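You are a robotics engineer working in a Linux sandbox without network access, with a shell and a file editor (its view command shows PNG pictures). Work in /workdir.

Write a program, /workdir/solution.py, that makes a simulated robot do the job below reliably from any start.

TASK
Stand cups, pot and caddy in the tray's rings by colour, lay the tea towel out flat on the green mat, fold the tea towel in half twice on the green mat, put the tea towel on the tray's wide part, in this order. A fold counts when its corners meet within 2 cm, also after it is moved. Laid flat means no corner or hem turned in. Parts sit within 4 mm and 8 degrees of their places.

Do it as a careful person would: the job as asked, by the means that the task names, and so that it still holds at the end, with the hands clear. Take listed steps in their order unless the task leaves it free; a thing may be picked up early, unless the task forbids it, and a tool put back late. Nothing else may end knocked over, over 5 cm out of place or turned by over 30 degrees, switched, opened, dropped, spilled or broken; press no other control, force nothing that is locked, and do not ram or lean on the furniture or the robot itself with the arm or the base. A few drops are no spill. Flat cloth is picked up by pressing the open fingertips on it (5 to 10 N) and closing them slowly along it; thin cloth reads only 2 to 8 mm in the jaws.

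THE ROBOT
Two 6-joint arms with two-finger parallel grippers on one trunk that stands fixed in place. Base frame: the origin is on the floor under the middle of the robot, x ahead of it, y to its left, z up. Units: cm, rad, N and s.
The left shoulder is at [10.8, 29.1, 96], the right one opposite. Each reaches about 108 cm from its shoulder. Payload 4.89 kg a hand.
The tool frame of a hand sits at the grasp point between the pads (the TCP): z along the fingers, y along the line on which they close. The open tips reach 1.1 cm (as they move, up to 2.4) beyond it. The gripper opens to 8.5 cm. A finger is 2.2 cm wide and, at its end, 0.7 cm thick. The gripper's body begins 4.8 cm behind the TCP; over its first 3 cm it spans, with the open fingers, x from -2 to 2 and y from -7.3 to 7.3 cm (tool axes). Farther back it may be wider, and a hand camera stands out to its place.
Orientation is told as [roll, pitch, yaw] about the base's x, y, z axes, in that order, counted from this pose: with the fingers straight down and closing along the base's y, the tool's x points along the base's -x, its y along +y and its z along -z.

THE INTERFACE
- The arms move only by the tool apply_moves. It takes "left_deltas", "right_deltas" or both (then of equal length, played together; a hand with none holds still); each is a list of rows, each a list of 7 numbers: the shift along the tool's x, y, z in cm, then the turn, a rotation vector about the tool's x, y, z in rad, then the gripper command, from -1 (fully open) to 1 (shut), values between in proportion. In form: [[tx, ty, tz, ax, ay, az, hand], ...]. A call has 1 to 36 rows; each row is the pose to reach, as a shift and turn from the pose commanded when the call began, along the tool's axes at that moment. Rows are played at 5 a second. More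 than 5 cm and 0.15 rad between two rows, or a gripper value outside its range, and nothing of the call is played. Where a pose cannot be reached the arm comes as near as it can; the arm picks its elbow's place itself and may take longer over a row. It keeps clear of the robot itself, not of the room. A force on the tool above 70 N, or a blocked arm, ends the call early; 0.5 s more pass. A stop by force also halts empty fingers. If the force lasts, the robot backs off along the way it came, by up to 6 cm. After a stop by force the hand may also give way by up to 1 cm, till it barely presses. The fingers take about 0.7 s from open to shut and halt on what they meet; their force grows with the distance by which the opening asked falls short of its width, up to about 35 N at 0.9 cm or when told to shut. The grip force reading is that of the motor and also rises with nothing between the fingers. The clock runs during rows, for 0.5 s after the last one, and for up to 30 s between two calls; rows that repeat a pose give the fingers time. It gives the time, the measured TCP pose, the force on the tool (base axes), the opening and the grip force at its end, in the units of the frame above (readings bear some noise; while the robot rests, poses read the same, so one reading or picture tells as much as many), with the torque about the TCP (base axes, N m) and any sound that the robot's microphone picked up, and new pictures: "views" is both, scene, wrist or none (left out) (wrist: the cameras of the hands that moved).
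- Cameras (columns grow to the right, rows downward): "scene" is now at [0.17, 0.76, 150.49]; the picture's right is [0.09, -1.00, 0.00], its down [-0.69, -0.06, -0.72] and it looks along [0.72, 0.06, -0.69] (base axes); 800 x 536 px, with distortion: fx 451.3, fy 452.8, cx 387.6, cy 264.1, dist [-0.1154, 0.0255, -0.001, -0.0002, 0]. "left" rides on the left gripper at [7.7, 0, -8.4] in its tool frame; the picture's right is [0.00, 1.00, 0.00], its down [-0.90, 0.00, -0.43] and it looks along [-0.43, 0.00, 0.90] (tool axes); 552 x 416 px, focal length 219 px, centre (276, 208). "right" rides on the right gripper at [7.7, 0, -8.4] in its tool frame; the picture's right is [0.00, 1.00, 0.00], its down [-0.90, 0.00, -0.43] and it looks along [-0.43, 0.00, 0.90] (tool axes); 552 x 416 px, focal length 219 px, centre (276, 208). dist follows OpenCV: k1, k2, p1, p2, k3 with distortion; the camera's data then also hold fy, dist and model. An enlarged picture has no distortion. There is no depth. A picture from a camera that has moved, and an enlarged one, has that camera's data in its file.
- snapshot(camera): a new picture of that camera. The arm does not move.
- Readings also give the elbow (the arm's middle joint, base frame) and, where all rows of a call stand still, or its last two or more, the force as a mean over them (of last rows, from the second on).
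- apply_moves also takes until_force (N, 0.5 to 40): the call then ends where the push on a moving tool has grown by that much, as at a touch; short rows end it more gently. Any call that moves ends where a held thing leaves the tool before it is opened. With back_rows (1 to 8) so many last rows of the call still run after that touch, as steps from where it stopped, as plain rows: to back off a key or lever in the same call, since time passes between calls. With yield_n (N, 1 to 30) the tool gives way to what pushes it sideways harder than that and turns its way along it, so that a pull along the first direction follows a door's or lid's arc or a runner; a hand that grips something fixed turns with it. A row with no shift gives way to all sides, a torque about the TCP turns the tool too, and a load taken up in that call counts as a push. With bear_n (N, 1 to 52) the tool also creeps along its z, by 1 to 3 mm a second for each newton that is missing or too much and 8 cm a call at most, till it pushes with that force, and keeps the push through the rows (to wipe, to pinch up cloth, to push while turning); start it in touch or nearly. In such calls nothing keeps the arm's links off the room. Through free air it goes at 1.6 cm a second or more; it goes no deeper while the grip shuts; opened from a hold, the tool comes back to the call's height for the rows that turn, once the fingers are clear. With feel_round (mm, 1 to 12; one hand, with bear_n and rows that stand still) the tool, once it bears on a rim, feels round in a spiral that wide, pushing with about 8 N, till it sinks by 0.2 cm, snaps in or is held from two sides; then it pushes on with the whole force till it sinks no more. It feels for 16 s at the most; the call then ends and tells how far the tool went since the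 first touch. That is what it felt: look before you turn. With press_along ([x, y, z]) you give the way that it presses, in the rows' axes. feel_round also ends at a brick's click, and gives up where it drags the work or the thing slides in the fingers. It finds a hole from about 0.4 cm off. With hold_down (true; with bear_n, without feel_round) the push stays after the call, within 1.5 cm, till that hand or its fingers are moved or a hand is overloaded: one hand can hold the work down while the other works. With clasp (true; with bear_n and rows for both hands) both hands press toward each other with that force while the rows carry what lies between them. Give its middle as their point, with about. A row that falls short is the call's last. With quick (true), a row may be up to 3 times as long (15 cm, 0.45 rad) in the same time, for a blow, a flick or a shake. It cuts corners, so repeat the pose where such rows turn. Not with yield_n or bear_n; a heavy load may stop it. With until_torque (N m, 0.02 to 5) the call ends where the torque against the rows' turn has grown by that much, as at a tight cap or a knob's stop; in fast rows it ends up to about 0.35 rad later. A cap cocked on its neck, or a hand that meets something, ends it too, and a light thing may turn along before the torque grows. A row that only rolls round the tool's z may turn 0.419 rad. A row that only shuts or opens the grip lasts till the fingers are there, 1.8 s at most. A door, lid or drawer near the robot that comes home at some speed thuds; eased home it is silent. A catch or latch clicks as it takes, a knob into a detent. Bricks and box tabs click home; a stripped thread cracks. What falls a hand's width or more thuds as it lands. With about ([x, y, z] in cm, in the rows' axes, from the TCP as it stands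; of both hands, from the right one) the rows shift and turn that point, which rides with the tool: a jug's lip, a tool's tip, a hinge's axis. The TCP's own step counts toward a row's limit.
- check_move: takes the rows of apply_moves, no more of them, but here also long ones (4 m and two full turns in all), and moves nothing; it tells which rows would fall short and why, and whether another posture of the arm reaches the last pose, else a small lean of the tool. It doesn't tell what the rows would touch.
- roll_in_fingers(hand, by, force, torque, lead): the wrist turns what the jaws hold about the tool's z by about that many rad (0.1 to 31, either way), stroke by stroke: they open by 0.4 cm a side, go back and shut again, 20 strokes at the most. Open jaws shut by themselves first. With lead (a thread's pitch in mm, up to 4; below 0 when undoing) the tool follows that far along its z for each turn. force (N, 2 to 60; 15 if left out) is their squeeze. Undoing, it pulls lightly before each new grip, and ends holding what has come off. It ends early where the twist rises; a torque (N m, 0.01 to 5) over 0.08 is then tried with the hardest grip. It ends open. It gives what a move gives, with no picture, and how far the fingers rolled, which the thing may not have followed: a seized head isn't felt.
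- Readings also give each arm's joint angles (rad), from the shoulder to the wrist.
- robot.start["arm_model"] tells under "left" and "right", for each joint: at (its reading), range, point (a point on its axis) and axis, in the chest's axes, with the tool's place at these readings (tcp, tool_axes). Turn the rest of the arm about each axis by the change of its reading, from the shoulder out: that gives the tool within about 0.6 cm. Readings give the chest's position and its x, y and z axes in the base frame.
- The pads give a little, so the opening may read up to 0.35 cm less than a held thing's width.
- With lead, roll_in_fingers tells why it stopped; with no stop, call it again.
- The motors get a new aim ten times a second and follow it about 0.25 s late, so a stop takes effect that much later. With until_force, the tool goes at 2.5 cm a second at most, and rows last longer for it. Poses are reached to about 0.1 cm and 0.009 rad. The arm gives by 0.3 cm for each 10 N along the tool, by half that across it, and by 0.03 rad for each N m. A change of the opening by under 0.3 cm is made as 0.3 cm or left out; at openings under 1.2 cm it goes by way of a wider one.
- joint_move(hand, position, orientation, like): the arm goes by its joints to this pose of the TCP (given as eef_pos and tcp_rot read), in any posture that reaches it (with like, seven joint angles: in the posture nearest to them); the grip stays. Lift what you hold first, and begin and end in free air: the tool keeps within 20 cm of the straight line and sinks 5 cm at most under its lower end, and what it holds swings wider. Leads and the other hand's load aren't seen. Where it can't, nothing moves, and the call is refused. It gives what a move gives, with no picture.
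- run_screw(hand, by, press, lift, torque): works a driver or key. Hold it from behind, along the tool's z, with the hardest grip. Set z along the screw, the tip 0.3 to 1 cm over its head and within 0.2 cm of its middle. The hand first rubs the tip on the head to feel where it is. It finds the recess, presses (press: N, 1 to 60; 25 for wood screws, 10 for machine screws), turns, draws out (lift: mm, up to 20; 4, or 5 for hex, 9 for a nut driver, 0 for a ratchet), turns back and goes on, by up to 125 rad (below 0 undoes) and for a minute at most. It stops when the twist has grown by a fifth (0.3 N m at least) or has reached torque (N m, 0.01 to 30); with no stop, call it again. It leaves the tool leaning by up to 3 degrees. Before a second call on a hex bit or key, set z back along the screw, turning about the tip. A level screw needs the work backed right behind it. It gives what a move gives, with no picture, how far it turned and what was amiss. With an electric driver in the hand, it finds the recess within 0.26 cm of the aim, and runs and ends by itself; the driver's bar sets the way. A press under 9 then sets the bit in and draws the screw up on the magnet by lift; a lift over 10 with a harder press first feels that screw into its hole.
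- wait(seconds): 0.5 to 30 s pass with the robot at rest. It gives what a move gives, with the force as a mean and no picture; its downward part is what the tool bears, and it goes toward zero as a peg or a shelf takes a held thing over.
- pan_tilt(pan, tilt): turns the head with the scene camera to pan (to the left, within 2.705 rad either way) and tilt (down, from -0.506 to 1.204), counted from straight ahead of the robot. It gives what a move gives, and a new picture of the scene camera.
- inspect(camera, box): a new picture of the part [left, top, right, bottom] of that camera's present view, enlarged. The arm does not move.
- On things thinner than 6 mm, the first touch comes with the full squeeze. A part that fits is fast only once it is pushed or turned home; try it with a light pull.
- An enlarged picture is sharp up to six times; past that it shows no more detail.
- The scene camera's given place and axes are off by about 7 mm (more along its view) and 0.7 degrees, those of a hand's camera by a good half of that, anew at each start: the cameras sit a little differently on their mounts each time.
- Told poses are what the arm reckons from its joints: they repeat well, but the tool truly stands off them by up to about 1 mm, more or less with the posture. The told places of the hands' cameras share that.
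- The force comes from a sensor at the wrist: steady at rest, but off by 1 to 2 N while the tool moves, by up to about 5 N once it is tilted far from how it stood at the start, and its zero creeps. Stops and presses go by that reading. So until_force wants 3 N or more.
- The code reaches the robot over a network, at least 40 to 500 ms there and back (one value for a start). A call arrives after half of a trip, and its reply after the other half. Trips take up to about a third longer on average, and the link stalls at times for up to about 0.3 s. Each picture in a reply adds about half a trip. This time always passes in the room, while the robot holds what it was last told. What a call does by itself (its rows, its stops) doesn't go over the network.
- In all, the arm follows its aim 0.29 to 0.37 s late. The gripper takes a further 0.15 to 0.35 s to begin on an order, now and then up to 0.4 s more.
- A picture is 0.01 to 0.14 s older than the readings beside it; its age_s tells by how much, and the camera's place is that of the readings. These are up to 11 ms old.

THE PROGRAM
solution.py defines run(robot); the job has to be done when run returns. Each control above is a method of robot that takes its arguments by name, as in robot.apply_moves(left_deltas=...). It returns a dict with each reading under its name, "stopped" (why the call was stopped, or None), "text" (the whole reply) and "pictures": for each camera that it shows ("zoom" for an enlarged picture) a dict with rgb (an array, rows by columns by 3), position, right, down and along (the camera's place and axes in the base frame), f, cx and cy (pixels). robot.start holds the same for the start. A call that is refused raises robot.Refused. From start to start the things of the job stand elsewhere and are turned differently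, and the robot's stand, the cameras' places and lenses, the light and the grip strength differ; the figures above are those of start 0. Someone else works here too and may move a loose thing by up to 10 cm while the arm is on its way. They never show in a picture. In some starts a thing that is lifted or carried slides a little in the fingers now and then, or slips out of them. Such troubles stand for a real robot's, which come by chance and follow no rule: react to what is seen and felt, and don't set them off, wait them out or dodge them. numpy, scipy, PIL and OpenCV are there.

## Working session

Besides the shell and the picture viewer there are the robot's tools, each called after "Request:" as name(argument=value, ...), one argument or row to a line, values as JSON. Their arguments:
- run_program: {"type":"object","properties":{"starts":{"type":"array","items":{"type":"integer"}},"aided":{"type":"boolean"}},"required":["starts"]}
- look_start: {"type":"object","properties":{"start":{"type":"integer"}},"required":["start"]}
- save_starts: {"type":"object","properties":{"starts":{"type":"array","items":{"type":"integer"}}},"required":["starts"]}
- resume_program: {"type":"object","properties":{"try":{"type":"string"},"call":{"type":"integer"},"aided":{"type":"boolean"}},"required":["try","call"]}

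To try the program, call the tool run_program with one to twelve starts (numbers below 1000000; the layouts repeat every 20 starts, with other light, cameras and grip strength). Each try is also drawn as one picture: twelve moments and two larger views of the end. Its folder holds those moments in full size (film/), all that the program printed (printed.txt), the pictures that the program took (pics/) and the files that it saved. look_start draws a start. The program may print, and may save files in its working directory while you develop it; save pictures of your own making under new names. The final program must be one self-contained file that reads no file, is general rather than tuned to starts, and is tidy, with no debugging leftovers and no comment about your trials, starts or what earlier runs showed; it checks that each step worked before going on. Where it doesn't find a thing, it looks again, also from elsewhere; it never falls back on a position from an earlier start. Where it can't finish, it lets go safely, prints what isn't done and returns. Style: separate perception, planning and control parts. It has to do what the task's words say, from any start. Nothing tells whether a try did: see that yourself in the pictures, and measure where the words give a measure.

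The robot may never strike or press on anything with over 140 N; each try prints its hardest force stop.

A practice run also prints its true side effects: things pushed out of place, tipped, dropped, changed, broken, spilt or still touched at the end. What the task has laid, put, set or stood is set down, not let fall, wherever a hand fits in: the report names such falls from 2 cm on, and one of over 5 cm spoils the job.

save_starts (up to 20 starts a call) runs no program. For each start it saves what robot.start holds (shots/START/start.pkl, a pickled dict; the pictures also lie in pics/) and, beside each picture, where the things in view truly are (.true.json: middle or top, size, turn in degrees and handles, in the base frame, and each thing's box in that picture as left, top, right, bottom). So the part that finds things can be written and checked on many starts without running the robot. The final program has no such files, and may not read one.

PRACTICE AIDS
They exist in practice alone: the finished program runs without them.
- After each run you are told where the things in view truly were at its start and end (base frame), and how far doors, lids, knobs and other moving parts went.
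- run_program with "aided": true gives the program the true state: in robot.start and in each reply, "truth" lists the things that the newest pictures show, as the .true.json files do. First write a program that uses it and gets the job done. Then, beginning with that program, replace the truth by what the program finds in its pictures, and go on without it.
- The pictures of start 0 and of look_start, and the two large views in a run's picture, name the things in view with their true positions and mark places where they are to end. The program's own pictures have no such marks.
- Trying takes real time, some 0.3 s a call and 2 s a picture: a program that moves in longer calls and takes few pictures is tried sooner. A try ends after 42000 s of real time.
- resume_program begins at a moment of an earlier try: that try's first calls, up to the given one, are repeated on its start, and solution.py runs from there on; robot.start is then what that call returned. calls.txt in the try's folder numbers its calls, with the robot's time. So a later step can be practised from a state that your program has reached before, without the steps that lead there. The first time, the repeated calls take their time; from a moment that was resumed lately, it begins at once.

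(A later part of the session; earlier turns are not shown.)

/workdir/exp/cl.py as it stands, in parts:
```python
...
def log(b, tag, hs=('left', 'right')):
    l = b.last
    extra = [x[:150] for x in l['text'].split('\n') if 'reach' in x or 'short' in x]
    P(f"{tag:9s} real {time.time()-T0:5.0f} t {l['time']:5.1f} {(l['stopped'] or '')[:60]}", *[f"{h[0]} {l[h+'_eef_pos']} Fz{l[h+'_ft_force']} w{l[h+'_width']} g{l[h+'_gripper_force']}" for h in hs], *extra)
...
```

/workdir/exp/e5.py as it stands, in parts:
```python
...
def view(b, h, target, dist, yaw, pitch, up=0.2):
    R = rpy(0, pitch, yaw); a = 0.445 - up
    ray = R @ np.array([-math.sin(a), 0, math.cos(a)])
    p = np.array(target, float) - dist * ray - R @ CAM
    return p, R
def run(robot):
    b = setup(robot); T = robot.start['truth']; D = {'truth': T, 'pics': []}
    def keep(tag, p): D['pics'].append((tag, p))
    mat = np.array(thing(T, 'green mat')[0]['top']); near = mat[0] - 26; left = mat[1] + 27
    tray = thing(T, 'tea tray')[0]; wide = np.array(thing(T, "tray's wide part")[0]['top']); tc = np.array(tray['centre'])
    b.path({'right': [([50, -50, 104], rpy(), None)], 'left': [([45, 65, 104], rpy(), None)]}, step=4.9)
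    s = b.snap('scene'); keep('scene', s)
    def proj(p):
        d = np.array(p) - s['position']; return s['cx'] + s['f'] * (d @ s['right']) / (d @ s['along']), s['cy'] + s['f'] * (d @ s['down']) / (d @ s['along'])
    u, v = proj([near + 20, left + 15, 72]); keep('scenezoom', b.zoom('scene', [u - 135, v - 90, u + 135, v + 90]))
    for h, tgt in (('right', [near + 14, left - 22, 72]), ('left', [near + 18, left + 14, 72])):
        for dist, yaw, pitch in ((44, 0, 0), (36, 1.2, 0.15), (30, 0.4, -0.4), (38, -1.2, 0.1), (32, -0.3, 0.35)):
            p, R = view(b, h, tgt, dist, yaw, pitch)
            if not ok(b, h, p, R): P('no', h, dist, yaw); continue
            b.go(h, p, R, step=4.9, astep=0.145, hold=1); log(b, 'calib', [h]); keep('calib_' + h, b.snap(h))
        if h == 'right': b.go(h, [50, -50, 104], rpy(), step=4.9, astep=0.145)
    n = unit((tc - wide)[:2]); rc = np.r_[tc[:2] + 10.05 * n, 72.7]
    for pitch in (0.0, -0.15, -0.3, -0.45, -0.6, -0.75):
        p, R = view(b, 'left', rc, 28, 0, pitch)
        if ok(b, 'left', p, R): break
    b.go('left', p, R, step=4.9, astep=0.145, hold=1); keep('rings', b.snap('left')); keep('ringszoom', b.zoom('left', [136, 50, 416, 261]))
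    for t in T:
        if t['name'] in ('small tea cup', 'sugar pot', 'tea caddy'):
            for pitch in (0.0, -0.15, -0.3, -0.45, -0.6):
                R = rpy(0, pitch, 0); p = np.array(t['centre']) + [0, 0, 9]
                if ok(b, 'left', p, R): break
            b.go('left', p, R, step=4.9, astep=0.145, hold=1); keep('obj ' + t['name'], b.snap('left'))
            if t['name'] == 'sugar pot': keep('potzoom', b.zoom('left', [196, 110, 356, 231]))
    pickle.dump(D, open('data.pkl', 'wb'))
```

View /workdir/tmp/m.png

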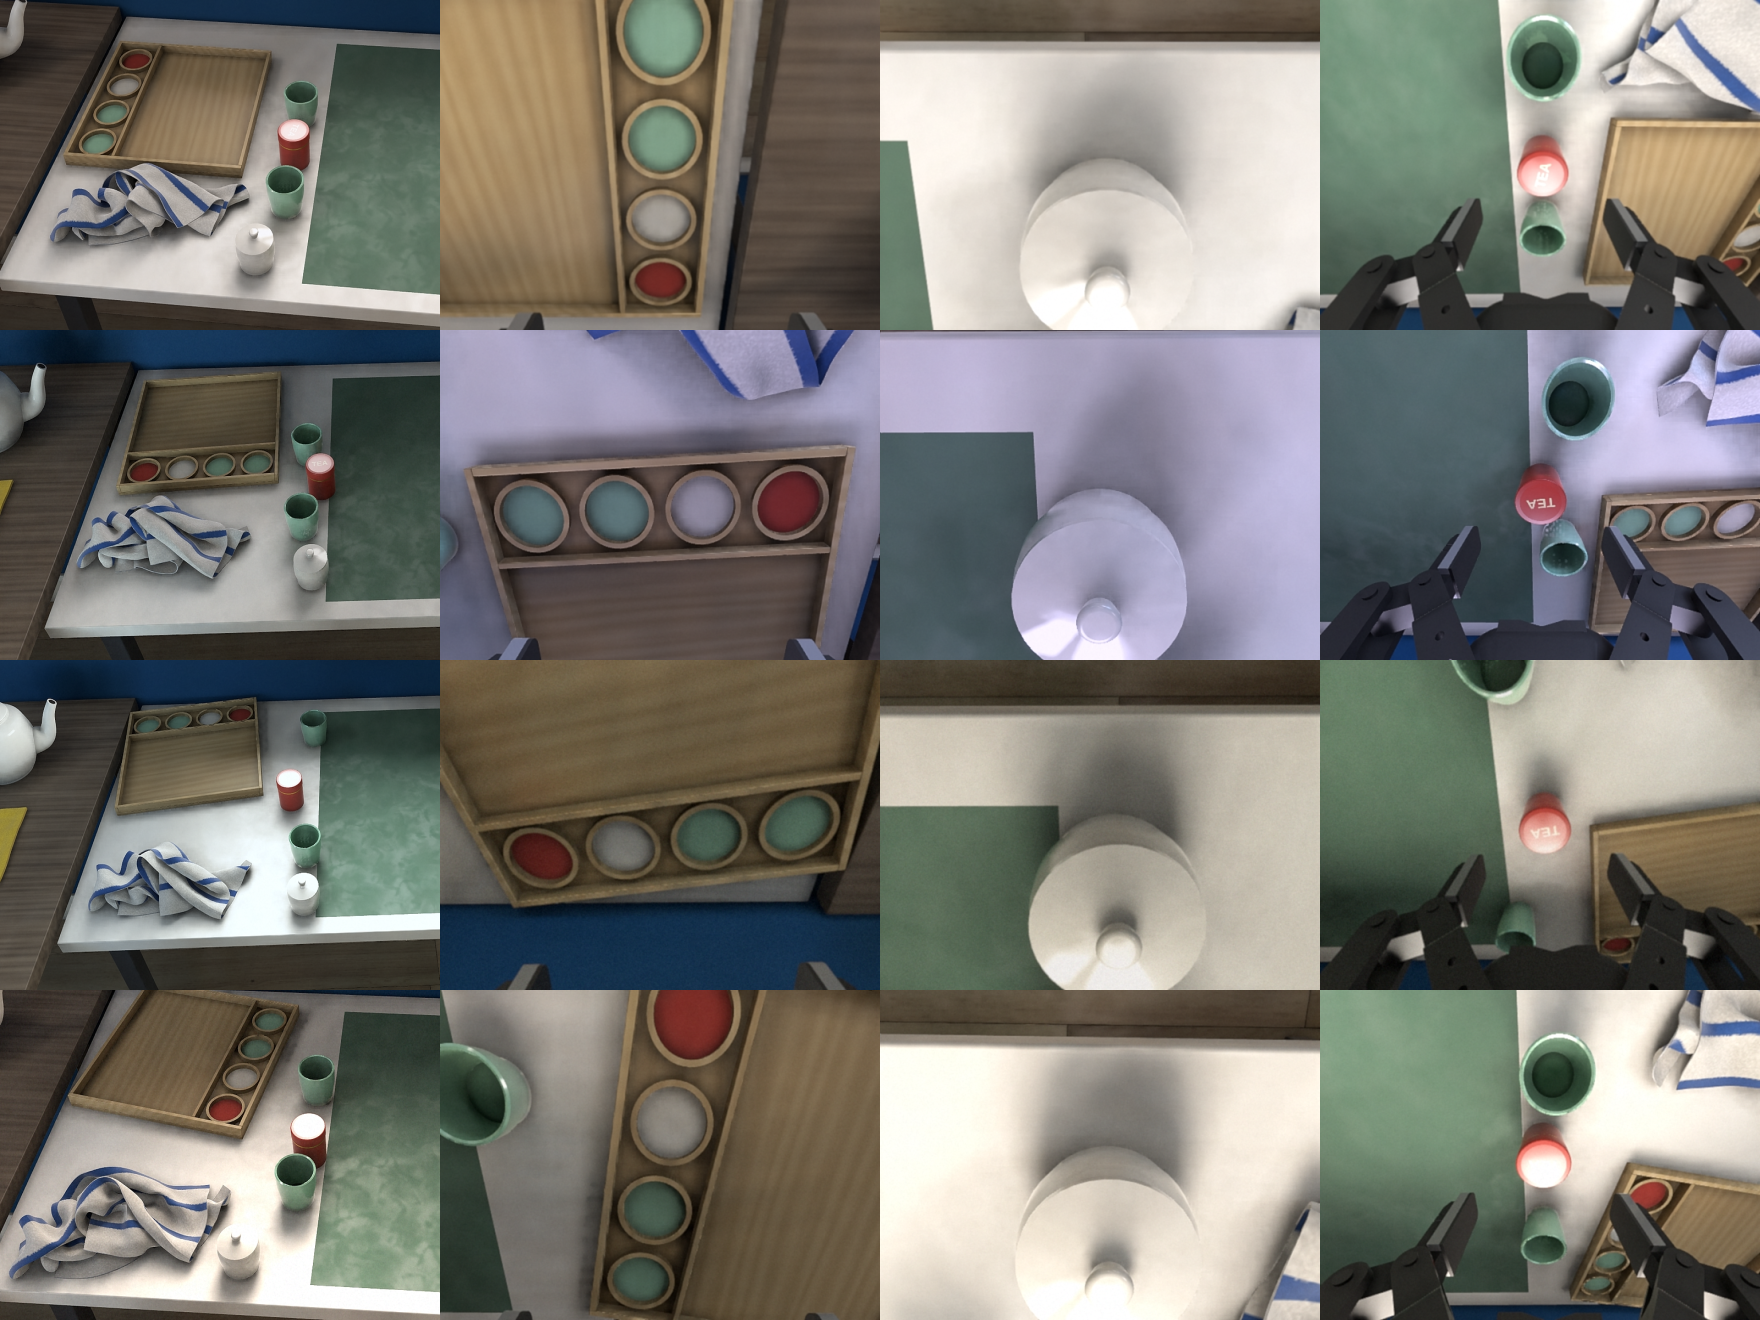

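```bash
cd /workdir; cat > src/00_head.py <<'EOF'
"""Sets a tea tray: cups, pot and caddy go into their rings, then the tea towel is spread on
the green mat, folded in half twice and laid on the tray's wide part.

Parts: geometry, perception, planning, control, and the job's steps. Units are cm, rad and N,
in the robot's base frame.
"""
import itertools
import math
from dataclasses import dataclass, replace

import cv2
import numpy as np
from scipy import ndimage, optimize
from scipy.spatial.transform import Rotation

EOF
cat > src/10_geometry.py <<'EOF'

# ======================================================================================
# Geometry
# ======================================================================================

UP = np.array([0.0, 0.0, 1.0])
TOOL_DOWN = np.diag([-1.0, 1.0, -1.0])


def unit(vector):
    vector = np.asarray(vector, float)
    return vector / max(np.linalg.norm(vector), 1e-9)


def distance(a, b):
    return float(np.linalg.norm(np.asarray(a, float) - np.asarray(b, float)))


def heading(angle):
    return np.array([math.cos(angle), math.sin(angle)])


def angle_of(vector):
    return math.atan2(vector[1], vector[0])


def left_of(vector):
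    return np.array([-vector[1], vector[0]])


def wrap(angle):
    return (angle + math.pi) % (2 * math.pi) - math.pi


def at_height(xy, z):
    """Points of the plane (any leading shape) as 3D points at height z."""
    xy = np.asarray(xy, float)[..., :2]
    return np.concatenate([xy, np.broadcast_to(z, xy.shape[:-1])[..., None]], axis=-1)


def turn(rotation_vector):
    return Rotation.from_rotvec(rotation_vector).as_matrix()


def turn_between(first, second):
    """Rotation vector from one set of axes to another, in the first's coordinates."""
    return Rotation.from_matrix(first.T @ second).as_rotvec()


def tool_axes(yaw, lean=0.0, toward=None):
    """Fingers down and turned by yaw, then leaned toward a compass angle (the yaw if none)."""
    toward = yaw if toward is None else toward
    return turn(at_height(-lean * left_of(heading(toward)), 0.0)) @ turn(yaw * UP) @ TOOL_DOWN


@dataclass
class Rectangle:
    centre: np.ndarray
    along: np.ndarray
    length: float
    width: float

    @classmethod
    def around(cls, points):
        """The smallest rectangle round the points; `along` follows its longer side."""
        centre, (first, second), degrees = cv2.minAreaRect(np.float32(points))
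        along = heading(math.radians(degrees))
        if first < second:
            first, second, along = second, first, left_of(along)
        return cls(np.array(centre), along, first, second)

    def point(self, along, across):
        """The point at these shares (-1 to 1) of the half length and half width."""
        return (self.centre + along * self.length / 2 * self.along
                + across * self.width / 2 * left_of(self.along))

    def corners(self):
        return np.array([self.point(a, b) for a, b in ((-1, -1), (1, -1), (1, 1), (-1, 1))])

    def margin(self, points):
        """How far inside the outline each point lies; negative outside."""
        offset = np.asarray(points, float)[..., :2] - self.centre
        return np.minimum(self.length / 2 - np.abs(offset @ self.along),
                          self.width / 2 - np.abs(offset @ left_of(self.along)))

EOF
cat > src/20_camera.py <<'EOF'

# ======================================================================================
# Perception: cameras
# ======================================================================================

class View:
    """One picture with its camera's pose and lens."""

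    def __init__(self, picture, mount=np.zeros(6), white=np.ones(3), opening=None):
        told_axes = np.array([picture["right"], picture["down"], picture["along"]], float).T
        self.axes = told_axes @ turn(mount[3:])
        self.position = np.array(picture["position"], float) + told_axes @ mount[:3]
        self.focal = np.array([picture["f"], picture.get("fy", picture["f"])], float)
        self.centre = np.array([picture["cx"], picture["cy"]], float) - 0.5
        self.distortion = np.array(picture.get("dist", np.zeros(5)), float)
        self.raw = picture["rgb"]
        self.rgb = np.float32(self.raw / white)
        self.opening = opening

    def project(self, points):
        """Pixels of the points, and whether each is in the picture and clear of the hand."""
        local = (np.asarray(points, float) - self.position) @ self.axes
        flat = local[..., :2] / np.maximum(local[..., 2:], 1e-3)
        x, y = flat[..., 0], flat[..., 1]
        seen = (local[..., 2] > 0) & (x * x + y * y < 2.5)
        if self.opening is not None:
            seen &= ~self.behind_hand(x, y)
        if self.distortion.any():
            k1, k2, p1, p2, k3 = self.distortion
            r2 = np.minimum(x * x + y * y, 2.5)
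            radial = 1 + r2 * (k1 + r2 * (k2 + r2 * k3))
            flat = np.stack([x * radial + 2 * p1 * x * y + p2 * (r2 + 2 * x * x),
                             y * radial + p1 * (r2 + 2 * y * y) + 2 * p2 * x * y], axis=-1)
        pixels = flat * self.focal + self.centre
        seen &= ((pixels >= 0) & (pixels <= np.array(self.raw.shape[1::-1]) - 1)).all(axis=-1)
        return pixels, seen

    def behind_hand(self, x, y):
        """Whether the hand that carries this camera hides these directions of view."""
        gap = 0.087 * self.opening / 2 - 0.05
        outer = gap + 0.2 + 1.2 * np.maximum(y - 0.12, 0) + 2.0 * np.maximum(y - 0.3, 0)
        return (y > 0.68) | ((y > 0.12) & (np.abs(x) > gap) & (np.abs(x) < outer))

    def rays(self, pixels):
        """Unit directions of view through pixels of an undistorted picture."""
        flat = (np.asarray(pixels, float) - self.centre) / self.focal
        rays = at_height(flat, 1.0) @ self.axes.T
        return rays / np.linalg.norm(rays, axis=-1, keepdims=True)

    def sample(self, image, points):
        """Values of an image of this view at the points, and which of them are seen."""
        pixels, seen = self.project(points)
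        listed = np.float32(pixels).reshape(-1, 2)
        padded = np.resize(listed, (-(-len(listed) // 1024), 1024, 2))
        values = cv2.remap(image, padded, None, cv2.INTER_LINEAR)
        values = values.reshape(-1, *image.shape[2:])[:len(listed)]
        return values.reshape(seen.shape + image.shape[2:]), seen


class TopView:
    """A rectangular piece of a level plane as if seen from straight above."""

    def __init__(self, view, low, high, z, cell):
        self.low, self.cell = np.asarray(low, float), cell
        shape = np.ceil((np.asarray(high) - self.low) / cell).astype(int)
        self.grid = self.place(np.moveaxis(np.indices(shape), 0, -1))
        self.rgb, self.seen = view.sample(view.rgb, at_height(self.grid, z))

    def place(self, index):
        return self.low + np.asarray(index) * self.cell

    def lookup(self, image, points):
        """Values of an image on this grid at the nearest cells; zero beyond its border."""
        index = np.rint((np.asarray(points)[..., :2] - self.low) / self.cell).astype(int)
        inside = ((index >= 0) & (index < image.shape[:2])).all(axis=-1)
        index = index * inside[..., None]
        return image[index[..., 0], index[..., 1]] * inside


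def matched_pixels(pictures):
    """Pixel pairs that show the same spot, for every two pictures of one hand camera."""
    sift, matcher = cv2.SIFT_create(contrastThreshold=0.012), cv2.BFMatcher()
    found = []
    for picture in pictures:
        grey = cv2.cvtColor(np.ascontiguousarray(picture["rgb"]), cv2.COLOR_RGB2GRAY)
        above_fingers = np.zeros_like(grey)
        above_fingers[:int(picture["cy"] + 0.12 * picture["f"])] = 1
        spots, descriptors = sift.detectAndCompute(grey, above_fingers)
        # OpenCV's SIFT reports its spots a quarter of a pixel too far right and down.
        found.append((np.array([spot.pt for spot in spots]) - 0.25, descriptors))
    matches = []
    for i, j in itertools.combinations(range(len(pictures)), 2):
        if min(len(found[i][0]), len(found[j][0])) < 2:
            continue
        good = [best for best, second in matcher.knnMatch(found[i][1], found[j][1], k=2)
                if best.distance < 0.8 * second.distance]
        if good:
            matches.append((i, j, found[i][0][[match.queryIdx for match in good]],
                            found[j][0][[match.trainIdx for match in good]]))
    return matches


def calibrate_mount(pictures):
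    """How a hand camera truly sits (shift and turn), from pictures taken at several poses."""
    matches = matched_pixels(pictures)
    blank = [dict(picture, rgb=picture["rgb"][:1, :1]) for picture in pictures]
    spread = np.array([0.4] * 3 + [0.007] * 3)

    def misses(mount):
        """By how many pixels the two rays of each match fail to meet."""
        views = [View(picture, mount) for picture in blank]
        result = [np.zeros(0)]
        for i, j, first, second in matches:
            base = unit(views[j].position - views[i].position)
            a, b = views[i].rays(first), views[j].rays(second)
            across_a, across_b = np.cross(base, a), np.cross(base, b)
            scale = np.sqrt((across_a ** 2).sum(axis=1) + (across_b ** 2).sum(axis=1))
            result.append(views[i].focal[0] * (across_a * b).sum(axis=1) / scale)
        return np.concatenate(result)

    mount = np.zeros(6)
    for limit in (6.0, 2.0, 0.8):
        kept = np.abs(misses(mount)) < limit
        mount = optimize.least_squares(
            lambda m: np.concatenate([misses(m)[kept], 0.3 * m / spread]), mount,
            loss="cauchy", f_scale=limit / 4, x_scale=spread).x
    return mount, int(kept.sum())

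EOF
cat > tmp/load.py <<'EOF'
import glob,pickle,json,time,sys,os
for f in sorted(glob.glob('/workdir/src/*.py')): exec(compile(open(f).read(),f,'exec'))
def thing(truth, name): return [t for t in truth if t['name'] == name]
def data(s): return pickle.load(open(f'/workdir/runs/006_start{s}/data.pkl','rb'))
def loadpic(f):
    p=json.load(open(f[:-4]+'.json')); p['rgb']=cv2.imread(f)[...,::-1].copy(); return p
def save(img,f='m'): cv2.imwrite(f'/workdir/tmp/{f}.png',np.clip(img,0,255).astype(np.uint8)[...,::-1])
def tile(ims,cols):
    h=max(i.shape[0] for i in ims); w=max(i.shape[1] for i in ims); rows=-(-len(ims)//cols)
    W=np.zeros((h*rows,w*cols,3),np.float32)
    for k,i in enumerate(ims): W[k//cols*h:k//cols*h+i.shape[0],k%cols*w:k%cols*w+i.shape[1]]=i
    return W
SS=(0,3,5,7,9,12,14,16)
np.set_printoptions(precision=2,suppress=True,linewidth=160)
EOF
cat > tmp/t1.py <<'EOF'
exec(open('/workdir/tmp/load.py').read())
def edge_err(v,mat,z=72.0):
    # offset of the mat's near edge and left edge in this view
    near,left=mat[0]-26,mat[1]+27; out=[]
    t=np.arange(-1.2,1.2,0.02)
    for base,n in (([[near,left-a] for a in np.arange(10,25,.5)],[1,0]),([[near+a,left] for a in np.arange(-0+0.5,2.5,.1)],[0,1])):
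        P=np.array(base)[:,None]+t[None,:,None]*np.array(n)
        val,seen=v.sample(v.rgb,at_height(P,z))
        if not seen.all(): out.append(np.nan); continue
        g=np.abs(np.gradient(val.mean((0,2)))); g=np.maximum(g-0.3*g.max(),0); out.append((g*t).sum()/g.sum())
    return out
M={}
for s in SS:
    D=data(s); mat=thing(D['truth'],'green mat')[0]['top']
    for h in ('left','right'):
        pics=[p for t,p in D['pics'] if t=='calib_'+h]; t0=time.time()
        m,n=calibrate_mount(pics); M[s,h]=m
        e0=np.array([edge_err(View(p,opening=8.5),mat) for p in pics]); e1=np.array([edge_err(View(p,m,opening=8.5),mat) for p in pics])
        print(s,h,n,m[:3],np.degrees(m[3:]),'| rms before',np.sqrt(np.nanmean(e0**2)).round(2),'after mean',np.nanmean(e1,0),'sd',np.nanstd(e1,0),round(time.time()-t0,1))
pickle.dump(M,open('tmp/mounts.pkl','wb'))
EOF
python3 tmp/t1.py
```

```text
0 left 125 [-0.21 -0.11 -0.24] [ 0.3   0.08 -0.1 ] | rms before 0.28 after mean [-0.19 -0.16] sd [0. 0.] 0.6
0 right 32 [-0.16  0.11  0.68] [ 0.26 -0.38 -0.14] | rms before 0.44 after mean [ 0.32 -0.17] sd [0.09 0.04] 0.5
3 left 254 [-0.07  0.1  -0.03] [0.06 0.11 0.1 ] | rms before 0.23 after mean [0.33 0.2 ] sd [0.   0.04] 0.7
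3 right 50 [ 0.46 -0.26  1.62] [ 0.18 -0.12 -0.42] | rms before 0.11 after mean [ 0.53 -0.75] sd [0.16 0.2 ] 0.6
5 left 186 [ 0.51  0.09 -1.51] [-0.05  0.36 -1.46] | rms before 0.35 after mean [ 0.41 -0.73] sd [0.   0.23] 0.5
5 right 74 [ 0.09 -0.74  0.37] [-0.49 -0.11  0.95] | rms before 0.13 after mean [0.03 0.12] sd [0.12 0.13] 0.5
7 left 138 [0.4  0.03 0.96] [ 0.45 -1.83  4.81] | rms before 0.41 after mean [ 0.19 -0.52] sd [0.   0.46] 0.5
7 right 79 [-0.24 -0.21  0.04] [-0.1  -0.09  0.08] | rms before 0.2 after mean [ 0.1  -0.21] sd [0.06 0.05] 0.5
9 left 195 [ 0.54 -0.09  0.6 ] [ 0.02 -0.39  0.31] | rms before 0.34 after mean [0.21 0.19] sd [0.   0.05] 1.0
9 right 38 [-0.21 -0.14  0.72] [ 0.02 -0.35 -0.18] | rms before 0.71 after mean [-0.41  0.48] sd [0.1  0.28] 0.7
12 left 262 [ 0.12 -0.1  -0.52] [-0.07  0.33  0.02] | rms before 0.56 after mean [ 0.09 -0.38] sd [0.  0.3] 0.9
12 right 59 [0.27 0.16 0.6 ] [ 0.    0.12 -0.  ] | rms before 0.36 after mean [ 0.04 -0.11] sd [0.07 0.04] 0.7
14 left 159 [-0.5  -0.23  0.35] [-0.1   0.59 -1.75] | rms before 0.56 after mean [-0.33 -0.11] sd [0.   0.47] 0.7
14 right 70 [0.13 0.2  0.15] [ 0.02  0.2  -0.38] | rms before 0.35 after mean [-0.06  0.28] sd [0.06 0.37] 0.7
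16 left 237 [-0.31 -0.38  0.77] [-0.27  0.19 -0.06] | rms before 0.47 after mean [-0.36 -0.13] sd [0.   0.04] 0.9
16 right 76 [ 0.13  0.52 -0.31] [-0.1  -0.16 -0.3 ] | rms before 0.33 after mean [-0.12  0.26] sd [0.06 0.03] 0.4
```

```bash
cd /workdir; python3 - <<'EOF'
s=open('src/20_camera.py').read()
s=s[:s.index('def matched_pixels')]
s+='''def chroma(rgb):
    """Log ratios green to red and blue to green: colour apart from brightness."""
    logs = np.log(np.maximum(rgb, 0) + 6.0)
    return logs[..., 1] - logs[..., 0], logs[..., 2] - logs[..., 1]


def is_green(rgb):
    over_red, blue_over = chroma(rgb)
    return (over_red > 0.1) & (blue_over < 0.02)


def is_blue(rgb):
    over_red, blue_over = chroma(rgb)
    return (blue_over > 0.2) & (over_red > 0.1)


def is_red(rgb):
    over_red, blue_over = chroma(rgb)
    return (over_red < -0.55) & (blue_over > -0.45)


def is_wood(rgb):
    over_red, blue_over = chroma(rgb)
    return (blue_over < -0.2) & (over_red < -0.06) & (over_red > -0.45)


def white_of(colours):
    """A camera's colour cast, from colours of which the brighter ones are truly white."""
    colours = np.float32(colours).reshape(-1, 3)
    unclipped = colours[colours.max(axis=1) < 245]
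    colours = unclipped if len(unclipped) > 20 else colours
    bright = colours[colours.min(axis=1) >= np.percentile(colours.min(axis=1), 85)]
    return np.median(bright / np.maximum(bright.mean(axis=1, keepdims=True), 1), axis=0)


def disc(radius):
    size = 2 * int(round(radius)) + 1
    return cv2.getStructuringElement(cv2.MORPH_ELLIPSE, (size, size))


def opened(mask, radius):
    return cv2.morphologyEx(np.uint8(mask), cv2.MORPH_OPEN, disc(radius)) > 0


def closed(mask, radius):
    return cv2.morphologyEx(np.uint8(mask), cv2.MORPH_CLOSE, disc(radius)) > 0


def heaviest_patch(mask, weight=None):
    """The connected part of a mask with the most cells, or with the most weight."""
    labels, count = ndimage.label(mask)
    if count == 0:
        return mask
    sums = np.bincount(labels.ravel(), (mask if weight is None else weight & mask).ravel())
    return (labels == np.argmax(sums)) & mask

'''
open('src/20_camera.py','w').write(s)
EOF
cat > src/22_mat.py <<'EOF'

# ======================================================================================
# Perception: the mat, which also serves to calibrate the hand cameras
# ======================================================================================

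WORKSPACE = (np.array([30.0, -75.0]), np.array([125.0, 75.0]))


def guess_table_height(first, second):
    """The height at which two views agree best about where the green mat lies."""
    def agreement(z):
        tops = [TopView(view, *WORKSPACE, z, 1.0) for view in (first, second)]
        both = tops[0].seen & tops[1].seen
        a, b = (is_green(top.rgb) & both for top in tops)
        return (a & b).sum() / ((a | b).sum() + 100)

    heights = np.arange(55.0, 92.0, 0.5)
    scores = [agreement(z) for z in heights]
    return float(heights[np.argmax(scores)]) if max(scores) > 0.5 else None


def find_mat(view, z):
    """The mat's outline, or None. `along` is the side that runs to the robot's left."""
    top = TopView(view, *WORKSPACE, z, 0.4)
    patch = heaviest_patch(opened(closed(is_green(top.rgb) & top.seen, 1), 10))
    if patch.sum() * top.cell ** 2 < 1200:
        return None
    hull = cv2.convexHull(np.float32(top.grid[patch]))[:, 0]
    mat = Rectangle.around(hull)
    if abs(mat.along[0]) > abs(mat.along[1]):
        mat = Rectangle(mat.centre, left_of(mat.along), mat.width, mat.length)
    return replace(mat, along=mat.along * np.sign(mat.along[1]))


def mat_border(mat, step=0.7):
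    """Points along the mat's four sides, with their outward normals and side numbers."""
    points, normals, sides = [], [], []
    corners = mat.corners()
    for side, (start, end) in enumerate(zip(corners, np.roll(corners, -1, axis=0))):
        shares = np.arange(2.0, distance(start, end) - 2.0, step) / distance(start, end)
        points += list(start + shares[:, None] * (end - start))
        normals += [-left_of(unit(end - start))] * len(shares)
        sides += [side] * len(shares)
    return np.array(points), np.array(normals), np.array(sides)


def table_white(views, mat, z):
    """A camera's colour cast, from the white table top round the mat."""
    points, normals, _ = mat_border(mat)
    beside = at_height([points + offset * normals for offset in (1.5, 2.0, 2.5)], z)
    samples = [view.sample(view.raw, beside) for view in views]
    colours = np.float32(np.concatenate([values[seen] for values, seen in samples]))
    colours = colours[(colours.max(axis=1) < 245) & (colours.min(axis=1) > 70)]
    if len(colours) < 30:
        return white_of(views[0].raw)
    return np.median(colours / colours.mean(axis=1, keepdims=True), axis=0)


def mat_edge_pixels(view, mat, z, reach):
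    """Pixels where a view shows the step from mat to table, with their side numbers."""
    points, normals, sides = mat_border(mat)
    offsets = np.arange(-reach - 0.6, reach + 0.6, 0.05)
    lines = points[:, None] + offsets[:, None] * normals[:, None]
    colours, seen = view.sample(view.rgb, at_height(lines, z))
    rise = ndimage.gaussian_filter1d(colours[..., 0], 2.0, axis=1, order=1)
    peak = np.argmax(rise[:, 12:-12], axis=1) + 12
    rows = np.arange(len(points))
    inner, outer = colours[rows, peak - 12], colours[rows, peak + 12]
    good = (seen.all(axis=1) & is_green(inner) & ~is_green(outer)
            & (outer[:, 0] > 1.4 * inner[:, 0]))
    near_peak = np.abs(np.arange(len(offsets)) - peak[:, None]) <= 8
    weights = np.maximum(rise - 0.3 * rise[rows, peak, None], 0) * near_peak + 1e-9
    found = points + normals * (weights @ offsets / weights.sum(axis=1))[:, None]
    return view.project(at_height(found[good], z))[0], sides[good]


def calibrate_mount(pictures, white, mat, z):
    """How a hand camera truly sits, from its pictures of the mat's edges at several poses.

    Returns the mount's shift and turn, the mat's refined outline, and the typical misfit
    in pixels.
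    """
    spread = np.array([0.4] * 3 + [0.007] * 3 + [2.0, 2.0, 0.03, 2.0, 2.0])
    blank = [dict(picture, rgb=picture["rgb"][:1, :1]) for picture in pictures]

    def outline(change):
        return Rectangle(mat.centre + change[6:8], heading(angle_of(mat.along) + change[8]),
                         mat.length + change[9], mat.width + change[10])

    def misfits(change, edges):
        corners = at_height(outline(change).corners(), z)
        result = []
        for picture, (pixels, sides) in zip(blank, edges):
            view = View(picture, change[:6])
            planes = np.cross(corners - view.position, np.roll(corners, -1, 0) - view.position)
            planes /= np.linalg.norm(planes, axis=1, keepdims=True)
            result.append(view.focal[0] * (view.rays(pixels) * planes[sides]).sum(axis=1))
        return np.concatenate(result)

    change = np.zeros(11)
    for reach, scale in ((3.0, 2.0), (1.0, 0.5), (0.5, 0.3)):
        edges = [mat_edge_pixels(View(picture, change[:6], white, opening=8.5),
                                 outline(change), z, reach) for picture in pictures]
        change = optimize.least_squares(
            lambda c: np.concatenate([misfits(c, edges), 0.1 * c / spread]), change,
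            loss="soft_l1", f_scale=scale, x_scale=spread).x
    rest = np.abs(misfits(change, edges))
    return change[:6], outline(change), float(np.median(rest)) if len(rest) > 150 else math.inf

EOF
cat > tmp/t1.py <<'EOF'
exec(open('/workdir/tmp/load.py').read())
M={}
for s in range(20):
    d=pickle.load(open(f'shots/{s}/start.pkl','rb'))['pictures']
    vs=[View(d[c],white=white_of(d[c]['rgb']),opening=o) for c,o in (('scene',None),('right',8.5))]
    print(guess_table_height(*vs),end=' ')
print()
for s in SS:
    D=data(s); mt=thing(D['truth'],'green mat')[0]['top']
    sc=D['pics'][0][1]; v=View(sc,white=white_of(sc['rgb'])); mat=find_mat(v,72)
    M[s,'scene']=(np.zeros(6),table_white([v],mat,72)); 
    print(s,'scene',mat.centre-mt[:2],mat.along,round(mat.length,1),round(mat.width,1),white_of(sc['rgb']),M[s,'scene'][1])
    for h in ('right','left'):
        pics=[p for t,p in D['pics'] if t=='calib_'+h]; t0=time.time()
        w=table_white([View(p,opening=8.5) for p in pics],mat,72)
        m,mat2,fit=calibrate_mount(pics,w,mat,72.0); M[s,h]=(m,w)
        if h=='right': mat=mat2; M[s,'mat']=mat.__dict__
        print('  ',h,m[:3],np.degrees(m[3:]),'fit',round(fit,2),'near-left corner err',mat2.point(1,1)-np.array([mt[0]-26,mt[1]+27]),round(mat2.length,2),round(mat2.width,2),w,round(time.time()-t0,1))
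pickle.dump(M,open('tmp/mounts.pkl','wb'))
EOF
python3 tmp/t1.py
```

```text
71.0 73.0 71.5 75.0 74.0 75.0 73.5 70.0 75.5 73.0 72.5 70.5 74.5 73.0 73.0 73.5 73.0 74.0 71.0 71.0 
0 scene [-0.2 -0.4] [0. 1.] 54.0 52.0 [1.02 1.   0.98] [1.03 1.   0.97]
   right [-0.2  -0.22  0.08] [-0.22 -0.3  -0.1 ] fit 0.07 near-left corner err [0.09 0.04] 54.11 52.11 [1.05 1.   0.95] 0.2
   left [-0.33 -0.27 -0.52] [-0.    0.23 -0.15] fit 0.06 near-left corner err [-0.22 -0.27] 54.28 52.28 [1.03 1.   0.97] 0.2
3 scene [1.4 3.6] [-0.  1.] 58.8 52.0 [0.99 1.02 0.99] [1.   1.02 0.98]
   right [0.12 0.22 0.29] [ 0.2   0.01 -0.39] fit 0.08 near-left corner err [0.09 8.33] 62.21 51.89 [1.03 1.02 0.95] 0.4
   left [-0.05  0.19 -0.11] [ 0.15  0.11 -0.01] fit 0.03 near-left corner err [0.28 8.55] 62.03 51.49 [1.01 1.02 0.97] 0.3
5 scene [1.8 1.4] [-0.  1.] 59.6 52.4 [1.05 1.01 0.94] [1.06 1.01 0.93]
   right [ 0.04 -0.13  0.31] [-0.16  0.11 -0.  ] fit 0.11 near-left corner err [0.22 7.24] 60.82 51.73 [1.09 1.01 0.89] 0.4
   left [-4.63  0.59  0.39] [ 1.65  7.52 -4.28] fit inf near-left corner err [1.53 2.51] 59.99 48.28 [1.07 1.01 0.92] 0.3
7 scene [-0.8 -2.6] [0. 1.] 54.0 51.2 [0.99 1.01 1.01] [0.99 1.01 0.99]
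   right [-0.17 -0.23 -0.18] [-0.19 -0.16  0.21] fit 0.11 near-left corner err [ 0.08 -0.03] 53.95 51.9 [0.98 1.   1.01] 0.3
   left [-0.03 -0.1  -0.23] [-0.01 -0.15 -0.06] fit 0.04 near-left corner err [-0.17  0.04] 54.1 52.09 [0.93 0.93 1.12] 0.2
9 scene [-0.32  2.67] [0.01 1.  ] 58.3 51.6 [1.01 1.01 0.97] [1.02 1.01 0.97]
   right [-0.36 -0.32  1.64] [-0.06 -0.28 -0.18] fit 0.06 near-left corner err [ 0.02 -0.07] 53.83 51.8 [1.   1.01 0.99] 0.3
   left [0.5  0.01 0.16] [ 0.08 -0.29  0.37] fit 0.07 near-left corner err [-0.02  0.06] 53.82 51.94 [1.01 1.02 0.97] 0.2
12 scene [2.27 2.22] [0.01 1.  ] 56.2 53.7 [1.   1.   0.98] [1.01 1.   0.98]
   right [0.09 0.21 0.57] [-0.    0.12  0.33] fit 0.07 near-left corner err [ 0.06 -0.08] 53.74 51.75 [1.02 1.01 0.95] 0.2
   left [-0.01 -0.15 -0.33] [-0.05  0.48  0.09] fit 0.06 near-left corner err [ 0.13 -0.07] 53.5 51.64 [1.04 1.   0.95] 0.2
14 scene [ 0.4 -0. ] [0. 1.] 58.4 52.0 [0.97 1.02 1.  ] [0.98 1.02 1.01]
   right [0.27 0.2  0.39] [ 0.01  0.15 -0.48] fit 0.06 near-left corner err [ 0.06 -0.05] 53.77 51.77 [1.05 1.01 0.94] 0.2
   left [-0.61  0.19 -0.21] [0.47 0.25 0.45] fit 0.06 near-left corner err [-0.06 -0.37] 54.02 52.2 [1.04 1.01 0.94] 0.2
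16 scene [0.4 3.4] [0. 1.] 58.4 51.6 [1.04 1.   0.95] [1.05 1.   0.95]
   right [0.11 0.59 0.05] [-0.01 -0.14 -0.42] fit 0.08 near-left corner err [0.05 8.36] 62.13 51.8 [1.04 1.   0.95] 0.2
   left [-0.72 -0.55  1.11] [-0.19  0.83 -0.8 ] fit 0.13 near-left corner err [0.02 4.2 ] 57.7 51.64 [1.04 1.   0.95] 0.3
```

```bash
cd /workdir; python3 - <<'EOF'
s=open('src/22_mat.py').read()
old=s[s.index('    hull = cv2.convexHull'):s.index('def mat_border')]
new='''    rough = Rectangle.around(top.grid[opened(patch, 25) if opened(patch, 25).any() else patch])
    along = max((rough.along, left_of(rough.along)), key=lambda axis: abs(axis[1]))
    axes = np.array([along, left_of(along)]) * np.sign(along[1])
    local = top.grid[patch] @ axes.T
    ends = []
    for axis in (0, 1):
        lanes = np.rint(local[:, 1 - axis]).astype(int)
        labels, names = lanes - lanes.min() + 1, np.unique(lanes - lanes.min() + 1)
        ends.append([np.median(extreme(local[:, axis], labels, names))
                     for extreme in (ndimage.minimum, ndimage.maximum)])
    ends = np.array(ends)
    return Rectangle(ends.mean(axis=1) @ axes, axes[0], *(ends[:, 1] - ends[:, 0] + top.cell))


'''
open('src/22_mat.py','w').write(s.replace(old,new))
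EOF
python3 tmp/t1.py | grep scene | cut -c1-60
cat > tmp/t2.py <<'EOF'
exec(open('/workdir/tmp/load.py').read())
M=pickle.load(open('tmp/mounts.pkl','rb'))
for s in SS:
    D=data(s); mt=thing(D['truth'],'green mat')[0]['top']; mat=Rectangle(np.array(mt[:2]),np.array([0,1.]),54,52)
    for h in ('right','left'):
        pics=[p for t,p in D['pics'] if t=='calib_'+h]; m,w=M[s,h]
        edges=[mat_edge_pixels(View(p,m,w,opening=8.5),mat,72,0.8) for p in pics]
        def mis(c,foc):
            C=at_height(mat.corners(),72.0); r=[]
            for p,(px,sd) in zip(pics,edges):
                v=View(dict(p,rgb=p['rgb'][:1,:1],f=p['f']*(1+foc*c[6]),cx=p['cx']+(foc>1)*c[7],cy=p['cy']+(foc>1)*c[8]),c[:6])
                pl=np.cross(C-v.position,np.roll(C,-1,0)-v.position); pl/=np.linalg.norm(pl,axis=1,keepdims=True)
                r.append(v.focal[0]*(v.rays(px)*pl[sd]).sum(1))
            return np.concatenate(r)
        out=[]
        for foc in (0,1):
            r=optimize.least_squares(mis,np.r_[m,0,0,0],args=(foc,),loss='soft_l1',f_scale=.3); out+=[r.x[:3],np.degrees(r.x[3:6]),round(100*r.x[6],2),round(np.median(np.abs(r.fun)),2),'|']
        print(s,h[0],m[:3],'|',*out,np.bincount(np.concatenate([e[1] for e in edges])))
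EOF
python3 tmp/t2.py
```

```text
0 scene [-0.2 -0.2] [-0.  1.] 54.0 52.4 [1.02 1.   0.98] [1.
3 scene [1.4 1.2] [0. 1.] 54.4 52.4 [0.99 1.02 0.99] [1.   1
5 scene [ 1.6 -1.4] [0. 1.] 54.4 52.4 [1.05 1.01 0.94] [1.05
7 scene [-1.  -2.6] [0. 1.] 53.6 51.2 [0.99 1.01 1.01] [0.99
9 scene [-0.4  0.4] [0. 1.] 53.2 51.6 [1.01 1.01 0.97] [1.02
12 scene [2.2 1.2] [-0.  1.] 54.4 53.6 [1.   1.   0.98] [1.0
14 scene [ 0.2 -2. ] [0. 1.] 54.0 52.0 [0.97 1.02 1.  ] [0.9
16 scene [0.6 0.6] [0. 1.] 53.2 51.6 [1.04 1.   0.95] [1.05 
0 r [-0.2  -0.22  0.08] | [-0.21 -0.28  0.12] [-0.22 -0.22 -0.22] 0.0 0.14 | [-0.23 -0.27 -0.02] [-0.23 -0.2  -0.21] 0.39 0.13 | [177 189 211 129]
0 l [-0.33 -0.27 -0.51] | [-0.16 -0.36 -0.18] [-0.08  0.12 -0.22] 0.0 0.19 | [ 0.18 -0.57 -1.15] [-0.35 -0.41 -0.25] 3.28 0.11 | [ 55 174  51   7]
3 r [0.1  0.2  0.29] | [0.15 0.13 0.18] [ 0.15 -0.08 -0.31] 0.0 0.16 | [0.15 0.13 0.18] [ 0.15 -0.08 -0.31] -0.0 0.16 | [177 216 282 157]
3 l [-0.16  0.22 -0.37] | [-0.06  0.32 -0.6 ] [0.24 0.14 0.16] 0.0 0.11 | [-0.12  0.36 -0.32] [0.31 0.24 0.16] -0.9 0.09 | [ 54 173  77   5]
5 r [ 0.05 -0.07  0.38] | [ 0.05 -0.16  0.12] [-0.21  0.01 -0.05] 0.0 0.26 | [ 0.05 -0.2  -0.03] [-0.27  0.01 -0.04] 0.41 0.27 | [168 230 282 154]
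5 l [ 0.59 -0.06 -0.69] | [ 0.52 -0.18 -0.83] [-0.17  0.02 -0.2 ] 0.0 0.15 | [ 0.55 -0.2  -0.92] [-0.2  -0.02 -0.2 ] 0.27 0.15 | [ 52 166  51   6]
7 r [-0.17 -0.23 -0.18] | [-0.23 -0.22 -0.23] [-0.19 -0.02  0.05] 0.0 0.15 | [-0.24 -0.23 -0.35] [-0.22 -0.02  0.06] 0.33 0.16 | [180 218 283 157]
7 l [-0.03 -0.11 -0.23] | [-0.1  -0.22 -0.11] [-0.14 -0.03 -0.31] 0.0 0.08 | [-0.01 -0.3  -0.4 ] [-0.24 -0.17 -0.31] 0.96 0.08 | [ 53 115  48   8]
9 r [-0.36 -0.32  1.65] | [-0.37 -0.3   1.54] [-0.07 -0.3  -0.15] 0.0 0.1 | [-0.36 -0.3   1.58] [-0.07 -0.3  -0.15] -0.12 0.09 | [171 196 235 150]
9 l [0.49 0.01 0.16] | [ 0.43 -0.08  0.09] [-0.05 -0.25  0.36] 0.0 0.11 | [ 0.39 -0.04  0.2 ] [-0.   -0.19  0.36] -0.4 0.1 | [ 48 216  52   6]
12 r [0.1  0.21 0.57] | [0.11 0.2  0.4 ] [-0.03  0.05  0.44] 0.0 0.1 | [0.12 0.2  0.47] [-0.03  0.04  0.43] -0.2 0.11 | [175 243 279 154]
12 l [-0.01 -0.15 -0.33] | [ 0.29  0.02 -0.44] [0.12 0.23 0.12] 0.0 0.15 | [ 0.38 -0.05 -0.82] [0.02 0.06 0.1 ] 1.29 0.12 | [ 52 195  77   5]
14 r [0.27 0.2  0.38] | [0.28 0.2  0.24] [-0.02  0.1  -0.43] 0.0 0.11 | [0.28 0.2  0.27] [-0.02  0.1  -0.43] -0.08 0.11 | [174 197 281 154]
14 l [-0.65  0.16 -0.1 ] | [-0.08  0.54  0.29] [ 1.07 -0.2   0.3 ] 0.0 0.31 | [ 0.2   0.23 -0.83] [ 0.61 -0.65  0.33] 3.53 0.27 | [ 46 166  44   5]
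16 r [0.11 0.6  0.05] | [ 0.14  0.55 -0.06] [-0.09 -0.25 -0.39] 0.0 0.17 | [ 0.13  0.55 -0.08] [-0.09 -0.25 -0.39] 0.08 0.17 | [181 206 283 158]
16 l [-0.46 -0.39  1.08] | [-0.15 -0.35  1.15] [-0.09  0.26 -0.58] 0.0 0.15 | [-0.05 -0.4   0.75] [-0.16  0.07 -0.6 ] 1.41 0.14 | [ 48 133  75   1]
```

```bash
cd /workdir
cat > tmp/t3.py <<'EOF'
exec(open('/workdir/tmp/load.py').read())
M=pickle.load(open('tmp/mounts.pkl','rb'))
ims=[]
for s,z in ((7,72.7),(9,72.7),(7,73.2),(9,73.2)):
    D=data(s); T=D['truth']; tr=thing(T,'tea tray')[0]; c=np.array(tr['centre'][:2]); a=heading(math.radians(tr['yaw']))
    p=dict(D['pics'])['ringszoom']; v=View(p,*M[s,'left'])
    u,w=np.meshgrid(np.arange(-15,-5,.025),np.arange(-15,15,.025),indexing='ij')
    img,seen=v.sample(v.rgb,at_height(c+u[...,None]*a+w[...,None]*left_of(a),z))
    img=np.ascontiguousarray(img*1.4)
    for k in range(31): cv2.line(img,(k*40,0),(k*40,8 if k%5 else 20),(255,0,0))
    for k in range(11): cv2.line(img,(0,k*40),(8 if k%5 else 20,k*40),(255,0,0))
    print(v.position-np.r_[c,72]); ims.append(img)
save(tile(ims[:2],1))
ims=[]
for s in (0,14):
  D=data(s); T=D['truth']
  for n in ('small tea cup','sugar pot','tea caddy'):
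    c=np.array(thing(T,n)[0]['centre']); 
    best=None
    for t,p in D['pics']:
        if t=='scenezoom': best=View(p,*M[s,'scene'])
    px,_=best.project(c); x,y=px.astype(int)
    ims.append(cv2.resize(best.rgb[max(y-60,0):y+60,max(x-50,0):x+50],None,fx=2,fy=2,interpolation=cv2.INTER_CUBIC))
a=cv2.imread('tmp/m.png')[...,::-1]
save(np.vstack([a,tile(ims,6)[:,:1200]]))
EOF
python3 tmp/t3.py
```

```text
[-17.05  -0.42  28.15]
[-16.76   0.07  27.75]
[-17.05  -0.42  28.15]
[-16.76   0.07  27.75]
```

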